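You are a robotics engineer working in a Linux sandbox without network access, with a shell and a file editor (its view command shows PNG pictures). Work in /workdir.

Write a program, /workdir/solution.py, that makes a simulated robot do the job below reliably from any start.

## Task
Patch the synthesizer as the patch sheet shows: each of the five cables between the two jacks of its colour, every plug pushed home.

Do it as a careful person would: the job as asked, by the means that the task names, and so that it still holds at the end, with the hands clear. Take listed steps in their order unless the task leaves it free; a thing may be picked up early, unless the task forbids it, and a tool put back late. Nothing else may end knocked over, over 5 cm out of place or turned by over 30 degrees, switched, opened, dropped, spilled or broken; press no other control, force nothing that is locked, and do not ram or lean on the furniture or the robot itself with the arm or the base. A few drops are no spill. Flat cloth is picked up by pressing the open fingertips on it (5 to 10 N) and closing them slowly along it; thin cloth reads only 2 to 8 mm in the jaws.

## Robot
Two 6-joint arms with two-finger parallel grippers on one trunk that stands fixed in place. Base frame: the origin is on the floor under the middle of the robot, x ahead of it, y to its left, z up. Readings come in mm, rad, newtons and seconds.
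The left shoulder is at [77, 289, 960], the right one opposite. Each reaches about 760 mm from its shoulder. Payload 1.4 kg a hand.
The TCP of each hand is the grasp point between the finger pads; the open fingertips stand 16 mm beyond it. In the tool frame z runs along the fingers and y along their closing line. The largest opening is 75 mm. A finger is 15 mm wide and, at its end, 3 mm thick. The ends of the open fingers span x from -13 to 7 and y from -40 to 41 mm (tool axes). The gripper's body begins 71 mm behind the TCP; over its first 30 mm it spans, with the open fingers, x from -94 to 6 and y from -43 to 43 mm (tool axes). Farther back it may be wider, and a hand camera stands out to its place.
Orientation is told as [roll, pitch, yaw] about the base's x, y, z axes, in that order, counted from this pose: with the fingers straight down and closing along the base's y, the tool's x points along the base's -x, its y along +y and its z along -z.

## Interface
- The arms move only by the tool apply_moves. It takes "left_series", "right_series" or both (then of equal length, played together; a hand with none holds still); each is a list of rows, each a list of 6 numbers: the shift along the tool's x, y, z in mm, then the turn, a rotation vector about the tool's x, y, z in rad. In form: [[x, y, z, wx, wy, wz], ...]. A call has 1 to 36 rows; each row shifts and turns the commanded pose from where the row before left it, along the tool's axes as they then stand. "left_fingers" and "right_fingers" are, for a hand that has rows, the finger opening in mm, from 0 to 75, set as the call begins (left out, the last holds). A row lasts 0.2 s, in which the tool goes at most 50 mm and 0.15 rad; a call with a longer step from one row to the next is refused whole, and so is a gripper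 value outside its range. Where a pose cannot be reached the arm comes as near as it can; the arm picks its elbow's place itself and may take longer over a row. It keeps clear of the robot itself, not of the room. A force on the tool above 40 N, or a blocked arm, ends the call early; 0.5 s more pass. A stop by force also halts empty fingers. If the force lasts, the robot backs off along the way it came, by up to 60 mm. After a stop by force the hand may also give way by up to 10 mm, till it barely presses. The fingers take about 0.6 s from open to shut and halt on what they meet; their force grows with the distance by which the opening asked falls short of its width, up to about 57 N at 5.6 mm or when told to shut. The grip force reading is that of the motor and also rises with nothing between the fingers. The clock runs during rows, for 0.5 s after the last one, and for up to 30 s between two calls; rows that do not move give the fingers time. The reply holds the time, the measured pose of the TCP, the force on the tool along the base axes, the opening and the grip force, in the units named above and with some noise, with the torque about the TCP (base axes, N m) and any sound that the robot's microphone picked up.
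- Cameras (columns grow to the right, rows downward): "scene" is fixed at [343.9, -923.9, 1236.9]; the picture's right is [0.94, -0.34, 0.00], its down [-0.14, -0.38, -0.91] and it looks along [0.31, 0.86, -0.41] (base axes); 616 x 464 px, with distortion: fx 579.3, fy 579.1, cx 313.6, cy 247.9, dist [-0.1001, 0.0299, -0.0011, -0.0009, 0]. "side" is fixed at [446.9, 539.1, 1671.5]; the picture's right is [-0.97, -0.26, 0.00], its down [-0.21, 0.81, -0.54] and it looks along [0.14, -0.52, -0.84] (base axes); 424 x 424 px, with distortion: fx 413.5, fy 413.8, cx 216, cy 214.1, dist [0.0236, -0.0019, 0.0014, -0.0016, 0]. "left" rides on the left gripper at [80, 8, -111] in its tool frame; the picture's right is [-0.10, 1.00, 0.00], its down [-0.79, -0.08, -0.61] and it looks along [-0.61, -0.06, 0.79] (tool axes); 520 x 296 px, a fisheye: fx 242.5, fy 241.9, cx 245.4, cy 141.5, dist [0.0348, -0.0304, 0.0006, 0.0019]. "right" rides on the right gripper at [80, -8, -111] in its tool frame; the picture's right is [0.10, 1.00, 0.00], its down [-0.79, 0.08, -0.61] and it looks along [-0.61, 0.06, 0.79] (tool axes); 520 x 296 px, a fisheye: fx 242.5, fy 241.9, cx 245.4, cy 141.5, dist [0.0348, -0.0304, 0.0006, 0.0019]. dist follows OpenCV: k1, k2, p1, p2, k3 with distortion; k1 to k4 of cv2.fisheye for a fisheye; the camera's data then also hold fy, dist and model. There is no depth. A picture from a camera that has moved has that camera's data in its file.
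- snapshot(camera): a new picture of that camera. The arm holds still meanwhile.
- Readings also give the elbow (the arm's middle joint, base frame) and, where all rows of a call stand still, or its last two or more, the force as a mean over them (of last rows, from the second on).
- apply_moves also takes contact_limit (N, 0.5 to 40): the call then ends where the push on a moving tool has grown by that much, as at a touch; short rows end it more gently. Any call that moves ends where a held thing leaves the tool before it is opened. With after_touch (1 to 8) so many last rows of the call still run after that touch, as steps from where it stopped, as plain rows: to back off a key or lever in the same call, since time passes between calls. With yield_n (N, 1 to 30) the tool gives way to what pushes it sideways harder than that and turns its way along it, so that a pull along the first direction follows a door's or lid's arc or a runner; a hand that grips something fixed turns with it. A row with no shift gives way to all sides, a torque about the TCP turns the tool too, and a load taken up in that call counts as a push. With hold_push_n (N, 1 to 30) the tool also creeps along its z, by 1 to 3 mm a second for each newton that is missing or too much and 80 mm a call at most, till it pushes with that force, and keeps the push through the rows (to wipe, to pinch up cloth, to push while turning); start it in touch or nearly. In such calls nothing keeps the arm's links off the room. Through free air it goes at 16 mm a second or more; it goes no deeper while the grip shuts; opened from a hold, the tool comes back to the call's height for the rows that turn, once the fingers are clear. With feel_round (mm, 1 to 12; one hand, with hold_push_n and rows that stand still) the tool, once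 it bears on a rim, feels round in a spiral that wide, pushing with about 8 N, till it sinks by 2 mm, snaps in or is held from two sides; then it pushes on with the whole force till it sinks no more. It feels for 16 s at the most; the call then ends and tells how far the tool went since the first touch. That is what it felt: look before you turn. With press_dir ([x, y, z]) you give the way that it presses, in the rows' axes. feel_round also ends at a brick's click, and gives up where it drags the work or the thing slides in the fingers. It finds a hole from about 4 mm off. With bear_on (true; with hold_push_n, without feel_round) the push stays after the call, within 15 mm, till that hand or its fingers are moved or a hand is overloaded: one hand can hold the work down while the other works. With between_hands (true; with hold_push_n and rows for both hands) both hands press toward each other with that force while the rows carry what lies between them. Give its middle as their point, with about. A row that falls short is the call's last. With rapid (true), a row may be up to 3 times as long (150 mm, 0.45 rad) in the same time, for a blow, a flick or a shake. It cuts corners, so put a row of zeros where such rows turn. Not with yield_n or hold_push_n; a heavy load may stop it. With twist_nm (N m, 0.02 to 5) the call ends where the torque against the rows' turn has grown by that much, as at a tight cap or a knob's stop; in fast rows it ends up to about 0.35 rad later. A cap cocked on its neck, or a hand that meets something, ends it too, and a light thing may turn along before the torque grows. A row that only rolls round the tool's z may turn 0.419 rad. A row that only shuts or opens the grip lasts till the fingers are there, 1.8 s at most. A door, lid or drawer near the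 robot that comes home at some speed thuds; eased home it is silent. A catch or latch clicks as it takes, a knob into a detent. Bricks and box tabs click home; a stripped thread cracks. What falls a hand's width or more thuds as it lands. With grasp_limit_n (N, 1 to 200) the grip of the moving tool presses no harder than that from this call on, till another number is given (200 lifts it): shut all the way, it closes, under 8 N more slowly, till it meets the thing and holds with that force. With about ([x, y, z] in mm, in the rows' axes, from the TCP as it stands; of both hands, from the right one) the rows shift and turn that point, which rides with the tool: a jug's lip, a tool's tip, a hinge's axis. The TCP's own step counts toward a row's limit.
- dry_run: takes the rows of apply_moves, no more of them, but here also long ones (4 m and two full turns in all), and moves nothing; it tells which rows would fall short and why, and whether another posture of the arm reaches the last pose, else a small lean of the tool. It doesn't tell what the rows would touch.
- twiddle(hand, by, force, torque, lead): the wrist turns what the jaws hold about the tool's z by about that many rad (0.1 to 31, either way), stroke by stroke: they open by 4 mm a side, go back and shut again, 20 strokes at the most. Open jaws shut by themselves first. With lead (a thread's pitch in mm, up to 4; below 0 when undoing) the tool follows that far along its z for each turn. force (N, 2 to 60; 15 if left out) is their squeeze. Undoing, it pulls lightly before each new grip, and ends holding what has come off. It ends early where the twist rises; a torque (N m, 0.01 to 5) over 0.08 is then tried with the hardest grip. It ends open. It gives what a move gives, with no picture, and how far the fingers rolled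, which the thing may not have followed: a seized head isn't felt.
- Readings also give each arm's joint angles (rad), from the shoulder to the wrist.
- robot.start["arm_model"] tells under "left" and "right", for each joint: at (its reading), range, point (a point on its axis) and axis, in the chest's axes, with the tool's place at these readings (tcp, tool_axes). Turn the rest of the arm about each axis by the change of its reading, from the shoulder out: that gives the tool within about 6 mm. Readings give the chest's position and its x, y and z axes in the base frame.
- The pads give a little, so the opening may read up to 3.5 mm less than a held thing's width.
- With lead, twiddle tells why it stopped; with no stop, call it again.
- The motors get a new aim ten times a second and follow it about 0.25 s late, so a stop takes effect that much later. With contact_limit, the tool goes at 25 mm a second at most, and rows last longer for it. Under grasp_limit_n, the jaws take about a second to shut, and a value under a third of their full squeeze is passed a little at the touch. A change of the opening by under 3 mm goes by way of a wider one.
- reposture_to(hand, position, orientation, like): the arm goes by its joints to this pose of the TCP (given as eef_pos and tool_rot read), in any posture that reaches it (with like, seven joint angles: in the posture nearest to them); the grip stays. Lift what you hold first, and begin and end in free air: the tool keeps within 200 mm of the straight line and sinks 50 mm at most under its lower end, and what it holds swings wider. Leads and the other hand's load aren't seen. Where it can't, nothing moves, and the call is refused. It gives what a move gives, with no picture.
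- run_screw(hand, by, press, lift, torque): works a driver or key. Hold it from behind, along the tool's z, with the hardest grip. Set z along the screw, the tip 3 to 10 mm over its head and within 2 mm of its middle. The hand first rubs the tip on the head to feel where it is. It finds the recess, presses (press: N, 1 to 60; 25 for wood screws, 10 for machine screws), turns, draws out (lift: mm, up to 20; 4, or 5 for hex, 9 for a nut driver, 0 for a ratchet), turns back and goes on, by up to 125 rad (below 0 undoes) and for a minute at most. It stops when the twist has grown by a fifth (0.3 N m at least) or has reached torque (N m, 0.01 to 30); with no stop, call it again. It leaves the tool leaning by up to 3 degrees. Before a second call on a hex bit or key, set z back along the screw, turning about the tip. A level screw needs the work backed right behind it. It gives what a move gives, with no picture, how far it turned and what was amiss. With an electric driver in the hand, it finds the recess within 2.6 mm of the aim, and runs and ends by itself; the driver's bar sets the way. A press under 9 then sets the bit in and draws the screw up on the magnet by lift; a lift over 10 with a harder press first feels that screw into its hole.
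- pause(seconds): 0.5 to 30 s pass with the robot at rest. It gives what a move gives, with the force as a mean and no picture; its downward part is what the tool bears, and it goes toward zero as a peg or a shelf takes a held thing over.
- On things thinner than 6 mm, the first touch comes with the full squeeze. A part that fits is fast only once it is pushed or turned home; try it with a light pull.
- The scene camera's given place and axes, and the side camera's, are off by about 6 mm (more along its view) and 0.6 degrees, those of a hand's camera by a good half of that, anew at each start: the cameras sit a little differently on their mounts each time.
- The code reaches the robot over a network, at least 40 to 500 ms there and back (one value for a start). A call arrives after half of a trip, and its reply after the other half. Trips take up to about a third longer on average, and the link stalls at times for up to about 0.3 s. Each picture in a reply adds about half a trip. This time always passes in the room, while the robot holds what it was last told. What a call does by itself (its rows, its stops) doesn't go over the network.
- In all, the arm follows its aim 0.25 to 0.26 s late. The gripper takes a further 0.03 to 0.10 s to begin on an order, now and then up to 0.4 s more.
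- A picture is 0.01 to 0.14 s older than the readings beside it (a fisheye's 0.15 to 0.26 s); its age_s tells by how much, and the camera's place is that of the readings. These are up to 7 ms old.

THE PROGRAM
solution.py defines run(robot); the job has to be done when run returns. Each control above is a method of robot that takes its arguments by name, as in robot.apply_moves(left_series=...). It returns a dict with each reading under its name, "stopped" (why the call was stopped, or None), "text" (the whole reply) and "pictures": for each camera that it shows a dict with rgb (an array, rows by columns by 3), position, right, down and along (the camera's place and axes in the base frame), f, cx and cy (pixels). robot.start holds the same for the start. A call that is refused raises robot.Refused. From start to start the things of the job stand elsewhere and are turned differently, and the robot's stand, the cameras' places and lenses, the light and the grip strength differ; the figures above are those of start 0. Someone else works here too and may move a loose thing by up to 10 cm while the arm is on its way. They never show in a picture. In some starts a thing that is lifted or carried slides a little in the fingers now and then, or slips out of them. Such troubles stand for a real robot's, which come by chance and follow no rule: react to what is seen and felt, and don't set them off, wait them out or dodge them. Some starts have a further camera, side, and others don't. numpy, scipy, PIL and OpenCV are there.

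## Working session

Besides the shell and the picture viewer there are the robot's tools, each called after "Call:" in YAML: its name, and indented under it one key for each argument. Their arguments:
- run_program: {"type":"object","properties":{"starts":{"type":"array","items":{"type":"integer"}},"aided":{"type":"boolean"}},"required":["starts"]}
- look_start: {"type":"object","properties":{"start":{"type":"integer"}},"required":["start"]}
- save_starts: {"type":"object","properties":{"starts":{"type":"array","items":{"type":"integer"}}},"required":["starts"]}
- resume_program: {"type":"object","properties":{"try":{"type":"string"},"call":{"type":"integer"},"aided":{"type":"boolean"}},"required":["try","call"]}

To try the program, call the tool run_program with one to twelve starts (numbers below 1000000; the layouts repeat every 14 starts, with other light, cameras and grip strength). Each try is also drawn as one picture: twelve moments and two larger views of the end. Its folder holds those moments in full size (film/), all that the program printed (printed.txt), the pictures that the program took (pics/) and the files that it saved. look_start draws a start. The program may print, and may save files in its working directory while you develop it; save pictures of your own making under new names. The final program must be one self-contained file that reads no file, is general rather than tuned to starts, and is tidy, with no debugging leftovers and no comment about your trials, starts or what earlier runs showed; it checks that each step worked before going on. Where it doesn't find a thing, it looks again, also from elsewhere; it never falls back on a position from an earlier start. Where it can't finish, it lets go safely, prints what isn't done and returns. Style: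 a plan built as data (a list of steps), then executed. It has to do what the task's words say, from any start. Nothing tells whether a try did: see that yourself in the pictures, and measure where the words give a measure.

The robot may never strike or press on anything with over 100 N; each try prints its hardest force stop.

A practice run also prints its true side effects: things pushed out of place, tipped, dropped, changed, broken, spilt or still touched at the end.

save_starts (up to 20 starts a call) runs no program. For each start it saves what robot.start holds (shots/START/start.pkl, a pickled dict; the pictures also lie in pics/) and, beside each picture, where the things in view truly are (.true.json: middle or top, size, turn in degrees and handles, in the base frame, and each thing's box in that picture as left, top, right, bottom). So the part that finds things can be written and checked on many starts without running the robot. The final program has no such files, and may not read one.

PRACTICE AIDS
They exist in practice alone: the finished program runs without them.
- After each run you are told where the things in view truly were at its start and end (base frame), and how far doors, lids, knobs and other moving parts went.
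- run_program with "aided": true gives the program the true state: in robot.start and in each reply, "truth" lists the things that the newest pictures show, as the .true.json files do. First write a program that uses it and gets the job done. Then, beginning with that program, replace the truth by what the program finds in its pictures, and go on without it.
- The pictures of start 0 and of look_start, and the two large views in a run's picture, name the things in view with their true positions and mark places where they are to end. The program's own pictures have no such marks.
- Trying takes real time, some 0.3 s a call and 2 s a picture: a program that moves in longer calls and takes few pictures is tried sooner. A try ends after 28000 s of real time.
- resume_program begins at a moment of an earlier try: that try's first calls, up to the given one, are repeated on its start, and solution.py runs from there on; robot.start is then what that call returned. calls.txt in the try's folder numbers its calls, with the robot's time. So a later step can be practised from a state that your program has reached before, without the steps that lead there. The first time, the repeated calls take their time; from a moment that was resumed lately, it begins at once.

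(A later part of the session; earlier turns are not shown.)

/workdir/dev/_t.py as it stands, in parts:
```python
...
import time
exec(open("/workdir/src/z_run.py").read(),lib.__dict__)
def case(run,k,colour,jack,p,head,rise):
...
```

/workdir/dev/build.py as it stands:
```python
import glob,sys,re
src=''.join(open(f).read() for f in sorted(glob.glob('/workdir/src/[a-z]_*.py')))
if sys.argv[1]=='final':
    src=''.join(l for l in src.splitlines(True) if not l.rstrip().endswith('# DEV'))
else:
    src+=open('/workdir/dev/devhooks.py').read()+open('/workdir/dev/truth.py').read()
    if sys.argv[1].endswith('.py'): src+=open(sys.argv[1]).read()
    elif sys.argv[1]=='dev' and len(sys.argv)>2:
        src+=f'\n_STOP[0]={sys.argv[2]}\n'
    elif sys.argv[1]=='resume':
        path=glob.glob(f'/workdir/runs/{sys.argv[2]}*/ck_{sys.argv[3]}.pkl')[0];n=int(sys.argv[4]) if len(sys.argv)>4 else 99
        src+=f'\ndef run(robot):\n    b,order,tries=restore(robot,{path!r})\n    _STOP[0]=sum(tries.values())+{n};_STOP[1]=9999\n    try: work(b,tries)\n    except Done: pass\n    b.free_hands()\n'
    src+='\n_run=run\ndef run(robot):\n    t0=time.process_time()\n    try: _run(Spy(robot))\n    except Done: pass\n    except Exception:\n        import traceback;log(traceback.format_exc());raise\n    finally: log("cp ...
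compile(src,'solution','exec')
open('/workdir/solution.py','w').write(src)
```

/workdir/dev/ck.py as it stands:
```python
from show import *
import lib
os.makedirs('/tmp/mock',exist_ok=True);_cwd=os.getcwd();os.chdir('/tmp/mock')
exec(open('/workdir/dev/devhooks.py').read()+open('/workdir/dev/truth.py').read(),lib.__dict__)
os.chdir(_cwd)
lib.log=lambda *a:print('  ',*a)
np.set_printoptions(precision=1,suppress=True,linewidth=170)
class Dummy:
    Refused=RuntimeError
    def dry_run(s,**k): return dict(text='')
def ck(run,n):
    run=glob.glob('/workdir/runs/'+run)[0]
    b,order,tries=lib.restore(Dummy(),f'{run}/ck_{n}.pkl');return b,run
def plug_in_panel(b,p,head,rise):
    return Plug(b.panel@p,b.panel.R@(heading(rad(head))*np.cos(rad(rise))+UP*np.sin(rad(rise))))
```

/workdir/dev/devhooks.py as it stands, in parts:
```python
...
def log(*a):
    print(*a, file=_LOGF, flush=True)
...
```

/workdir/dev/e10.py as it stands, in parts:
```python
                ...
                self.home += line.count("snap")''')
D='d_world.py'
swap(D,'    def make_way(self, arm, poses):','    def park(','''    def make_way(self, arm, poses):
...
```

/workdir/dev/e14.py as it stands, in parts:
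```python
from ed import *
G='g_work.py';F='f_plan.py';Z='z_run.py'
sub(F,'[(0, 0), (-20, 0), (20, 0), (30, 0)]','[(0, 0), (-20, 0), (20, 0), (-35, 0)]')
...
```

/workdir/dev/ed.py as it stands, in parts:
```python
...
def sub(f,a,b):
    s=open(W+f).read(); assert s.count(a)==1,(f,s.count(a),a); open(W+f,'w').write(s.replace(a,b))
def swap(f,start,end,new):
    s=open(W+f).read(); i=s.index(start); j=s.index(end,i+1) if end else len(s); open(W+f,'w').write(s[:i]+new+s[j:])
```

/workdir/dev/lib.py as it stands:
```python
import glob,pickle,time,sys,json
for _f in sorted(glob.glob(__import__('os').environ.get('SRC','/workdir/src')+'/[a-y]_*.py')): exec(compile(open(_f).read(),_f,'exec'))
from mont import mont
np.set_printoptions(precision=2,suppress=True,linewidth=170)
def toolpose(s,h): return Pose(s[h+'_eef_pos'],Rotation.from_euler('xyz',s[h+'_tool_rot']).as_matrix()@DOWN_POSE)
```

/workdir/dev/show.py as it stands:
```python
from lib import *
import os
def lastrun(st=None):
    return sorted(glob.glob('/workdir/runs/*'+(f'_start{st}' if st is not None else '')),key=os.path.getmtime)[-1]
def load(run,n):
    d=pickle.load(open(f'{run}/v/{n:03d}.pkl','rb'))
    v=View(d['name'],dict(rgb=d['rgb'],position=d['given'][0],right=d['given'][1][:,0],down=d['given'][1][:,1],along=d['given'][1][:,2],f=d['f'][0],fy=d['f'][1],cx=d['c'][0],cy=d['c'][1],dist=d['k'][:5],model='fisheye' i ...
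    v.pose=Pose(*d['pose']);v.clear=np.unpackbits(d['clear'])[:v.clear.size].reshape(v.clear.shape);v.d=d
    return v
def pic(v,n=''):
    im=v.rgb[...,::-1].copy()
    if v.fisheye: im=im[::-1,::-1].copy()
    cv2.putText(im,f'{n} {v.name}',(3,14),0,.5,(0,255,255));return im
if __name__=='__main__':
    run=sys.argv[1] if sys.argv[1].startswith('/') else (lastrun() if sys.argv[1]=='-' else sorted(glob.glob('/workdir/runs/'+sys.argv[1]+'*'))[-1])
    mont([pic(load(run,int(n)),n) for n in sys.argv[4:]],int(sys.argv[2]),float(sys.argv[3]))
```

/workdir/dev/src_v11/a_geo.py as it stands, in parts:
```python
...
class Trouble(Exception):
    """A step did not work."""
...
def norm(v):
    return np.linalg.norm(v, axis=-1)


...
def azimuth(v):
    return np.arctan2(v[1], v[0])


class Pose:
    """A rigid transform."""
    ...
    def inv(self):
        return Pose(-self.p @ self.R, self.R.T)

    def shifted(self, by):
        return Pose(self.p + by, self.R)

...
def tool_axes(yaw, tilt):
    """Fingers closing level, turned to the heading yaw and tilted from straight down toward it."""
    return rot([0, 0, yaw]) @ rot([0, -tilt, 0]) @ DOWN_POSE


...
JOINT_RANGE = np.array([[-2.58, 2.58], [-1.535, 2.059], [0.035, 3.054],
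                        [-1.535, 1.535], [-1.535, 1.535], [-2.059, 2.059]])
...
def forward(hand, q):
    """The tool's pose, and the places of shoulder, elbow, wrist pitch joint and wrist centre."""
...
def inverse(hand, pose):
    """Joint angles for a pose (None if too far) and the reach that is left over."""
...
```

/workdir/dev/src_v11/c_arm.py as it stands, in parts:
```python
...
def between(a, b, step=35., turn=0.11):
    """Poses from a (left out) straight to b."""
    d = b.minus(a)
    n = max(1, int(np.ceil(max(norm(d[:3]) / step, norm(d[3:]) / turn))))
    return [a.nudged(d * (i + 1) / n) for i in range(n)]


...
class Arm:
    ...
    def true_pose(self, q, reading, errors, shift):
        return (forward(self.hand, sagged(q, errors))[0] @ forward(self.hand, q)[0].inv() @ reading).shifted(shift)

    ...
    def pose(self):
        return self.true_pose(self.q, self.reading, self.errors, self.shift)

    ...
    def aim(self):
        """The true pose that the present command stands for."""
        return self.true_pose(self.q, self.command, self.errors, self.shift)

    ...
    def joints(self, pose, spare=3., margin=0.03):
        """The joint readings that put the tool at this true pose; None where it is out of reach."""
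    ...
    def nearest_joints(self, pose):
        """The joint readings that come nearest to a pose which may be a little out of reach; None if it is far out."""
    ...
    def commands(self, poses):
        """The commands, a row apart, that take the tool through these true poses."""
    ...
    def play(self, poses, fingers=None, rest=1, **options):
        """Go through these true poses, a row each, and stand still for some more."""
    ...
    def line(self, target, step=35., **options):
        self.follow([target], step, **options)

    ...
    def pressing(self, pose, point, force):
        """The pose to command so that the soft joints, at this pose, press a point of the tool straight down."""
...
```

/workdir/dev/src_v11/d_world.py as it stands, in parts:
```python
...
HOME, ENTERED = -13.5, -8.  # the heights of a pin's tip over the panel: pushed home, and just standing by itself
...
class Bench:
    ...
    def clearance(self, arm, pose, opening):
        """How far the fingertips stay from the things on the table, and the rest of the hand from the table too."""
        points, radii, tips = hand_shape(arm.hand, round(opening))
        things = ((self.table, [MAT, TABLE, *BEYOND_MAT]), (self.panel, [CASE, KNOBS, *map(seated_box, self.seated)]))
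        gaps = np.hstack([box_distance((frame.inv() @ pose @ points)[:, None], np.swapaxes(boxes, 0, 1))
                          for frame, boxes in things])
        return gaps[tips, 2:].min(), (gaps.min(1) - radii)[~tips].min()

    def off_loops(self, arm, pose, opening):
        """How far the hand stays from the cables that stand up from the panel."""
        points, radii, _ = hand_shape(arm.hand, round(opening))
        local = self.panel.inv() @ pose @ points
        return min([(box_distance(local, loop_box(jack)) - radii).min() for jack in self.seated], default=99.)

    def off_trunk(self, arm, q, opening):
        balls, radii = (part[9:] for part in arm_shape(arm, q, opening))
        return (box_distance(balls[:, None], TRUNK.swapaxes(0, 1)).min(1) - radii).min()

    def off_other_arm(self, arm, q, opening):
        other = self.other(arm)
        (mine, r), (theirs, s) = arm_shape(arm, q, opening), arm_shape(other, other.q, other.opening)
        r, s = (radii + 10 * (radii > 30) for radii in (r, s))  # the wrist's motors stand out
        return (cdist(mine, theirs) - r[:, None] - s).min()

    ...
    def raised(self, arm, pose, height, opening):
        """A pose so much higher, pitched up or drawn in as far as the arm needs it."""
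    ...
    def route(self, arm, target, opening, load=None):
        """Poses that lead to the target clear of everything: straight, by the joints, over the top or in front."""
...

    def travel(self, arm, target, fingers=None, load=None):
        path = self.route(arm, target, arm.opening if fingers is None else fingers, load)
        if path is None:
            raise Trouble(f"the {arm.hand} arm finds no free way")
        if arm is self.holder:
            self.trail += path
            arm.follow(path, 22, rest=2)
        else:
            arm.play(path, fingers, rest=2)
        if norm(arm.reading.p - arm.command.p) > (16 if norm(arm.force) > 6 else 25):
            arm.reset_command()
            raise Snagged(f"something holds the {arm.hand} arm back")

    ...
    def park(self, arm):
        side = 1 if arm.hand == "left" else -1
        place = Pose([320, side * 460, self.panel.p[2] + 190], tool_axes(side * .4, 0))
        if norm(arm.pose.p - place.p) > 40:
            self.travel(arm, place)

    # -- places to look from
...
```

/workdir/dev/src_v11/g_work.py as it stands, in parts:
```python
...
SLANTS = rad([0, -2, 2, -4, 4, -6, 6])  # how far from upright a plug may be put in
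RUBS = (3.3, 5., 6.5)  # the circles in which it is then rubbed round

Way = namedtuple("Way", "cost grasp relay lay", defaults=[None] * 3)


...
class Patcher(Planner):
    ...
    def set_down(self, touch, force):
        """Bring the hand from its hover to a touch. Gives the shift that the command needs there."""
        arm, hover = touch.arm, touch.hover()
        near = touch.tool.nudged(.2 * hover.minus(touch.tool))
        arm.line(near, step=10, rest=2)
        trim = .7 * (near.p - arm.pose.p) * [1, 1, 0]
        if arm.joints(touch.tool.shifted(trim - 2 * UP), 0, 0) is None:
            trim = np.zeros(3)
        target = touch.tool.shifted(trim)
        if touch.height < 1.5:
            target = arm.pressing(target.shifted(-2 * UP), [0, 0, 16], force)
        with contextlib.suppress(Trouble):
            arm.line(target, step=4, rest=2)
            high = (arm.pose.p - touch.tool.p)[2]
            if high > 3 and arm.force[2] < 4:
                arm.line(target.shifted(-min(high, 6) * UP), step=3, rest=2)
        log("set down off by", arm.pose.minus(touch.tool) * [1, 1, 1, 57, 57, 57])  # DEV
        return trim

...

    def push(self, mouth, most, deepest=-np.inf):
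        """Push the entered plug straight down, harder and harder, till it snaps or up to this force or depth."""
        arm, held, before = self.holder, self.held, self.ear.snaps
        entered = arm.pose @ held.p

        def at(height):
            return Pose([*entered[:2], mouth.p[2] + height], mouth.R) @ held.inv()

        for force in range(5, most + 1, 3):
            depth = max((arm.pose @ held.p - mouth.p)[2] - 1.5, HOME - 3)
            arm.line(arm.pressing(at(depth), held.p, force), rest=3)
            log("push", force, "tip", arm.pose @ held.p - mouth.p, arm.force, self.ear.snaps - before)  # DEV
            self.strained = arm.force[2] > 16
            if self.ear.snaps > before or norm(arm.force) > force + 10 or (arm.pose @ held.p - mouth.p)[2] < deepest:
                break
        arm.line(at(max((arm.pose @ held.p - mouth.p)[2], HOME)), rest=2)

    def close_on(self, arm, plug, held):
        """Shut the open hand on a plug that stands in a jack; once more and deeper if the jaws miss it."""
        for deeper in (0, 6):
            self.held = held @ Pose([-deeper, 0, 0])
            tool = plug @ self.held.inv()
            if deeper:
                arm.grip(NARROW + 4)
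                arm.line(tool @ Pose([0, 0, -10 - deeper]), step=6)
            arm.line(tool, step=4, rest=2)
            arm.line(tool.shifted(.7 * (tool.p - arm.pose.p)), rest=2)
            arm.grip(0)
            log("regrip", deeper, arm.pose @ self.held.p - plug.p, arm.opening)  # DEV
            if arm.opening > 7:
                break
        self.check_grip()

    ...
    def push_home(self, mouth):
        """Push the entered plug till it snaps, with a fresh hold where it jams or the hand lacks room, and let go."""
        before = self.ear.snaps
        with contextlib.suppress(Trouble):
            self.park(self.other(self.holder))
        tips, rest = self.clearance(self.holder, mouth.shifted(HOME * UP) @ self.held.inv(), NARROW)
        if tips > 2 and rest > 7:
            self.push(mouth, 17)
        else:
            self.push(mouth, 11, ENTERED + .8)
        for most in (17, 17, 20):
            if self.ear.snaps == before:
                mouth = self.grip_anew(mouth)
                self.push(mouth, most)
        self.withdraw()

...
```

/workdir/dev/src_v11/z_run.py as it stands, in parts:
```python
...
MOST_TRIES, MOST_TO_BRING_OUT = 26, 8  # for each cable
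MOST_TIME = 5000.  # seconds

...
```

```bash
cd /workdir && sed -n 484,516p runs/029_start4012/log.txt | cut -c1-220; cd dev; cat > t12.py <<'EOF'
from ck import *
b,run=ck('029_start4012',371)
print(b.seated,b.panel.p,np.degrees(lib.azimuth(b.panel.R[:,0])))
for arm in b.arms.values():
    print(arm.hand,arm.pose.p,b.panel.inv()@arm.pose.p,np.degrees(arm.q),arm.opening,'joints',arm.joints(arm.aim,.5,.01),'trunk',b.off_trunk(arm,arm.q,arm.opening),'other',b.off_other_arm(arm,arm.q,arm.opening),'clear',b.clearance(arm,arm.aim,arm.opening),'loops',b.off_loops(arm,arm.aim,arm.opening))
arm=b.arms['right']
place = lib.Pose([320, -460, b.panel.p[2] + 190], lib.tool_axes(-.4, 0))
t=time.time();r=b.route(arm,place,arm.opening);print(r and len(r),time.time()-t)
for rise,front in [(50, 0), (100, 0), (160, 0),(15, 45), (15, 90), (70, 120), (240, 0)]:
    leg=lib.between(arm.aim,b.raised(arm,arm.aim.shifted(-front*b.panel.R[:,0]),rise,arm.opening))
    print(rise,front,[(None if (q:=arm.joints(p,.5,.01)) is None else (round(b.off_trunk(arm,q,20)),round(b.off_other_arm(arm,q,20)),round(min(b.clearance(arm,p,20))))) for p in leg],leg[-1].p-arm.aim.p)
EOF
python t12.py
```

```text
  right t=727.2 rows=3 at=[339.1  56.4 836. ] err=[ 0.2 -0.3 -0.1] F=[-3.2 -1.3  1.8] w=10.7 {} g=45.5 
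  right t=729.2 rows=5 at=[341.1  54.7 834.9] err=[ 2.2 -2.  -1.2] F=[ 0.1  2.1 -0.6] w=15.6 {'grasp_limit_n': 200, 'right_fingers': 16.0} g=0.0 
  right t=731.0 rows=5 at=[342.6  53.1 827.3] err=[ 1.1 -2.5  0.7] F=[ 0.4 -0.7  0. ] w=15.6 {} g=0.0 
  right t=732.4 rows=3 at=[342.7  54.3 825.9] err=[ 1.8 -3.  -0.3] F=[ 0.2 -1.8  1.1] w=15.6 {} g=0.0 
  right t=734.4 rows=5 at=[342.3  55.3 825.9] err=[ 1.4 -2.  -0.3] F=[ 0.1 -2.3  1.6] w=10.7 {'grasp_limit_n': 200, 'right_fingers': 0.0} g=50.8 
regrip 0 [ 0.7 -0.1 -0.8] 10.7
  right t=736.0 rows=4 at=[343.7  53.8 824.4] err=[ 5.8 -2.6  8.1] F=[-2.6  2.8  6.3] w=10.7 {} g=50.9 
push 5 tip [  3.6  -3.5 -11.7] [-2.6  2.8  6.3] 0
  right t=737.6 rows=4 at=[343.3  54.  821.6] err=[ 7.9 -3.  11.4] F=[-1.7  0.9  6.6] w=10.7 {} g=51.3 
push 8 tip [  3.   -3.3 -14.5] [-1.7  0.9  6.6] 0
   TEXT ['heard: snap']
  right t=739.2 rows=4 at=[343.   54.5 818. ] err=[10.4 -3.1 15.3] F=[-3.8  0.  12.1] w=10.7 {} g=51.2 
push 11 tip [  2.7  -2.7 -18.2] [-3.8  0.  12.1] 1
  right t=740.6 rows=3 at=[343.8  54.1 821.5] err=[ 1.4 -1.4 -1.2] F=[ 0.  -2.2  0.7] w=10.7 {} g=51.0 
  right t=742.6 rows=5 at=[343.6  54.3 821.8] err=[ 1.2 -1.2 -0.9] F=[-0.6 -1.4 -0.5] w=19.6 {'grasp_limit_n': 200, 'right_fingers': 20.0} g=0.1 
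  right t=744.0 rows=3 at=[329.   61.1 832.1] err=[ 3.1 -2.   1.4] F=[-0.5 -1.8  0.5] w=19.6 {} g=0.1 
  right t=745.3 rows=2 at=[319.7  63.1 838.9] err=[ 4.  -2.3  0.6] F=[-0.4 -2.9  0.2] w=19.6 {} g=0.1 
CHECKPOINT 371 7
========= a purple plug into OUT jack 3
LYING purple [] TRUE []
LYING purple [] TRUE []
LYING purple [] TRUE []
LYING purple [] TRUE []
LYING purple [] TRUE []
LYING purple [] TRUE []
LYING purple [] TRUE []
LYING purple [] TRUE []
LYING purple [] TRUE []
LYING purple [] TRUE []
TROUBLE the right arm finds no free way 
CHECKPOINT 371 8
========= a purple plug into OUT jack 3
LYING purple [] TRUE []
{('OUT', 4): 'green', ('IN', 4): 'blue', ('OUT', 3): 'blue', ('IN', 3): 'green', ('IN', 5): 'purple'} [465.3 101.6 800. ] -44.608751346861446
left [321.7 459.5 988.3] [-353.6  153.9  188.3] [31.3 13.8 87.  76.2  0.1  9.3] 0.0 joints [0.5 0.2 1.5 1.3 0.  0.2] trunk 176.45002370070242 other 89.19837210868269 clear (np.float64(324.23982963684796), np.float64(330.17980966029097)) loops 290.7475342771899
right [319.7  63.1 838.9] [ -76.6 -129.7   38.9] [ 72.   55.   71.5  74.9 -61.5 117.3] 19.6 joints None trunk -2.2535014632337607 other 89.19837210868269 clear (np.float64(13.612081269591986), np.float64(57.14181063935005)) loops -9.760511095618142
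None 0.17413949966430664
50 0 [None] [0. 0. 0.]
100 0 [None] [0. 0. 0.]
160 0 [None] [0. 0. 0.]
15 45 [None, None] [-32.   31.6   0. ]
15 90 [None, None, None] [-64.1  63.2   0. ]
70 120 [None, None, None, None] [-85.4  84.3   0. ]
240 0 [None] [0. 0. 0.]
```

```bash
cd /workdir/dev && cat > _e.py <<'EOF'
from ed import *
D,G='d_world.py','g_work.py'
swap(D,'''    def travel(self''','''        if arm is self.holder:''','''    def edge_out(self, arm, target):
        """Poses that lead out of a cramped posture by small turns of the joints, toward more room and the target."""
        goal, rng = inverse(arm.hand, target)[0], np.random.default_rng(0)

        def pose_at(q):
            return arm.true_pose(q, forward(arm.hand, q)[0], arm.errors, arm.shift)

        def strain(q):
            gaps = np.r_[self.clearance(arm, pose_at(q), arm.opening), self.off_trunk(arm, q, arm.opening) + 10,
                         self.off_other_arm(arm, q, arm.opening) - 10,
                         150 * (q - JOINT_RANGE[:, 0]) + 10, 150 * (JOINT_RANGE[:, 1] - q) + 10]
            loops = self.off_loops(arm, pose_at(q), arm.opening)
            return 5 * np.exp(-gaps / 7).sum() + .4 * np.exp(-loops / 30) + .1 * norm(q - goal)

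        postures = [arm.q]
        for _ in range(24):
            tried = postures[-1] + rng.uniform(-1, 1, (50, 6)) * [.015, .015, .02, .035, .035, .06]
            postures.append(min([postures[-1], *tried], key=strain))
        log("EDGE OUT", arm.hand, strain(arm.q), strain(postures[-1]), pose_at(postures[-1]).p - arm.pose.p)  # DEV
        return [pose_at(q) for q in postures[2::2]]

    def travel(self, arm, target, fingers=None, load=None, insist=False):
        """Go to a pose by a free route. If there is none, an arm that insists edges out to where there is one."""
        opening = arm.opening if fingers is None else fingers
        path = self.route(arm, target, opening, load)
        for _ in range(3 * insist):
            if path is None:
                arm.play(self.edge_out(arm, target), rest=2)
                path = self.route(arm, target, opening, load)
        if path is None:
            raise Trouble(f"the {arm.hand} arm finds no free way")
''')
sub(D,'''            self.travel(arm, place)
''','''            self.travel(arm, place, insist=self.holder is None)
''')
swap(G,'''    def push(self''','''    def close_on''','''    def push(self, mouth, most, deepest=-np.inf):
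        """Push the entered plug straight down, harder and harder, till it is home or up to this force or depth."""
        arm, held, before = self.holder, self.held, self.ear.snaps
        entered = arm.pose @ held.p

        def depth():
            return (arm.pose @ held.p - mouth.p)[2]

        def at(height):
            return Pose([*entered[:2], mouth.p[2] + height], mouth.R) @ held.inv()

        def press(force):
            arm.line(arm.pressing(at(max(depth() - 1.5, HOME - 3)), held.p, force), rest=3)
            log("push", force, "tip", arm.pose @ held.p - mouth.p, arm.force, self.ear.snaps - before)  # DEV

        for force in range(5, most + 1, 3):
            press(force)
            self.strained = arm.force[2] > 16
            if self.ear.snaps > before or norm(arm.force) > force + 10 or depth() + GIVE * force < deepest:
                break
        for more, enough in ((3, 15), (6, 11)):  # a plug snaps a little before it is all the way in
            if self.ear.snaps > before and arm.force[2] < enough and norm(arm.force) < 18:
                press(force + more)
        arm.line(at(max(depth(), HOME - GIVE * 3)), rest=2)

''')
sub(G,'self.push(mouth, 11, ENTERED + .8)','self.push(mouth, 11, STANDING)')
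sub(G,'''RUBS = (3.3, 5., 6.5)  # the circles in which it is then rubbed round
''','''RUBS = (3.3, 5., 6.5)  # the circles in which it is then rubbed round
GIVE = .45  # for each newton, how much deeper a pushed plug seems to be than it is
STANDING = -6.1  # from this depth on a plug stays in its jack when it is let go
''')
sub(G,'''        arm.line(near, step=10, rest=2)
''','''        arm.line(near, step=10, rest=2)
        if norm(arm.force) > 16:
            arm.line(hover, step=10)
            raise Trouble("something is in the hand's way")
''')
sub('z_run.py','MOST_TIME = 5000.','MOST_TIME = 3600.')
EOF
python _e.py && cat > t12.py <<'EOF'
from ck import *
b,run=ck('029_start4012',371)
def setq(arm,q):
    arm.q=q;arm.reading=arm.command=lib.forward(arm.hand,q)[0]
def state(arm,p):
    q=arm.nearest_joints(p)
    return (b.panel.inv()@p.p,np.degrees(q),round(b.off_trunk(arm,q,20)),np.array(b.clearance(arm,p,20)),round(b.off_loops(arm,p,20)))
arm=b.arms['right']
place = lib.Pose([320, -460, b.panel.p[2] + 190], lib.tool_axes(-.4, 0))
print(*state(arm,arm.pose))
for k in range(3):
    t=time.time();ps=b.edge_out(arm,place);print(time.time()-t)
    for p in ps: print(*state(arm,p))
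    print(len(arm.commands(ps)))
    setq(arm,arm.nearest_joints(ps[-1]))
    r=b.route(arm,place,arm.opening);print('route',r and len(r))
    if r: break
EOF
python t12.py
```

```text
[ -76.6 -129.7   38.9] [ 72.   55.   71.6  74.8 -61.6 117.3] -2 [ 9.9 54.9] -14
   EDGE OUT right 4.673719555251429 0.3113614901281552 [ -9.8 126.6 112.7]
1.3709945678710938
[ -79.9 -118.    48. ] [ 71.9  54.3  70.6  72.6 -62.7 115.3] 4 [11.8 62.7] -11
[ -85.9 -100.9   51.8] [ 71.8  54.5  68.6  68.8 -63.3 112.4] 11 [18.9 66.1] -5
[-92.7 -87.   63.8] [ 72.1  54.1  67.   66.3 -65.  110.6] 15 [32.6 73.7] 2
[-94.  -72.4  77.9] [ 71.8  53.8  64.8  63.8 -66.6 106.3] 24 [39.3 80.5] 3
[-103.   -60.1   83. ] [ 72.   53.7  63.6  61.  -65.9 107.3] 27 [48.8 90.3] 12
[-117.   -51.3  103.9] [ 73.1  52.4  61.6  59.2 -66.6 103.8] 24 [ 74.1 112.4] 26
[-133.4  -45.9  111.7] [ 73.8  51.4  60.4  57.7 -63.7 103.6] 23 [ 91.8 128.7] 42
[-153.8  -43.4  125.5] [ 75.3  49.9  59.6  56.4 -61.8 103.8] 31 [115.7 151.7] 63
[-157.5  -45.7  134.5] [ 75.3  48.3  59.5  55.7 -59.7  97.3] 41 [124.6 160. ] 67
[-165.2  -46.7  143.8] [ 75.3  46.7  59.   56.7 -56.4  99.9] 54 [136.7 172.2] 75
[-169.7  -41.7  150. ] [ 74.5  46.   57.6  55.6 -52.5  96.4] 52 [143.9 179.2] 78
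[-172.5  -46.5  151.7] [ 74.4  44.6  58.7  54.9 -50.   92.1] 51 [147.5 182.4] 80
12
route 21
```

```bash
cd /workdir && cp -r src dev/src_v12 && python dev/build.py final && python dev/lint.py; grep -n "log(\|DEV" solution.py | head; wc -l solution.py; python -c "import solution; print('ok')"
```

```text
unused local z in finger_corners 159
unused local thick in finger_corners 159
unused local rng in register 384
unused local camera in misfit 552
unused local shift in misfit 552
unused local way in box_crossed 683
unused local points in clearance 872
unused local radii in off_loops 880
unused local local in off_loops 880
unused local tools in viewpoints 1034
unused local disc in read_drawing 1145
unused local pixels in read_drawing 1145
unused local half in __init__ 1213
unused local stride in __init__ 1213
unused local colour in cable_at 1415
unused local across in behind_cables 1505
unused local pixels in behind_cables 1505
unused local width in hands_clash 1627
unused local fall in hang_over 1977
unused local pitch in choose_drag 2044
unused local axes in choose_drag 2044
unused local upright in choose_drag 2044
unused local axes in judge 2075
unused local y in sheet_views 2158
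unused local trim in drag 2434
unused local tool in sweep 2589
unused local side in sweep 2589
unused local trim in sweep 2589
unused local radius in enter 2624
unused local popped in review 2891
unused local views in review 2891
unused local side in cable_order 3006
unused globals ['run']
unused defs ['run']
sig? norm 50
sig? inv 1278
sig? add 2881
sig? norm 46
sig? inv 561
sig? inv 561
long lines 0
3089 solution.py
ok
```

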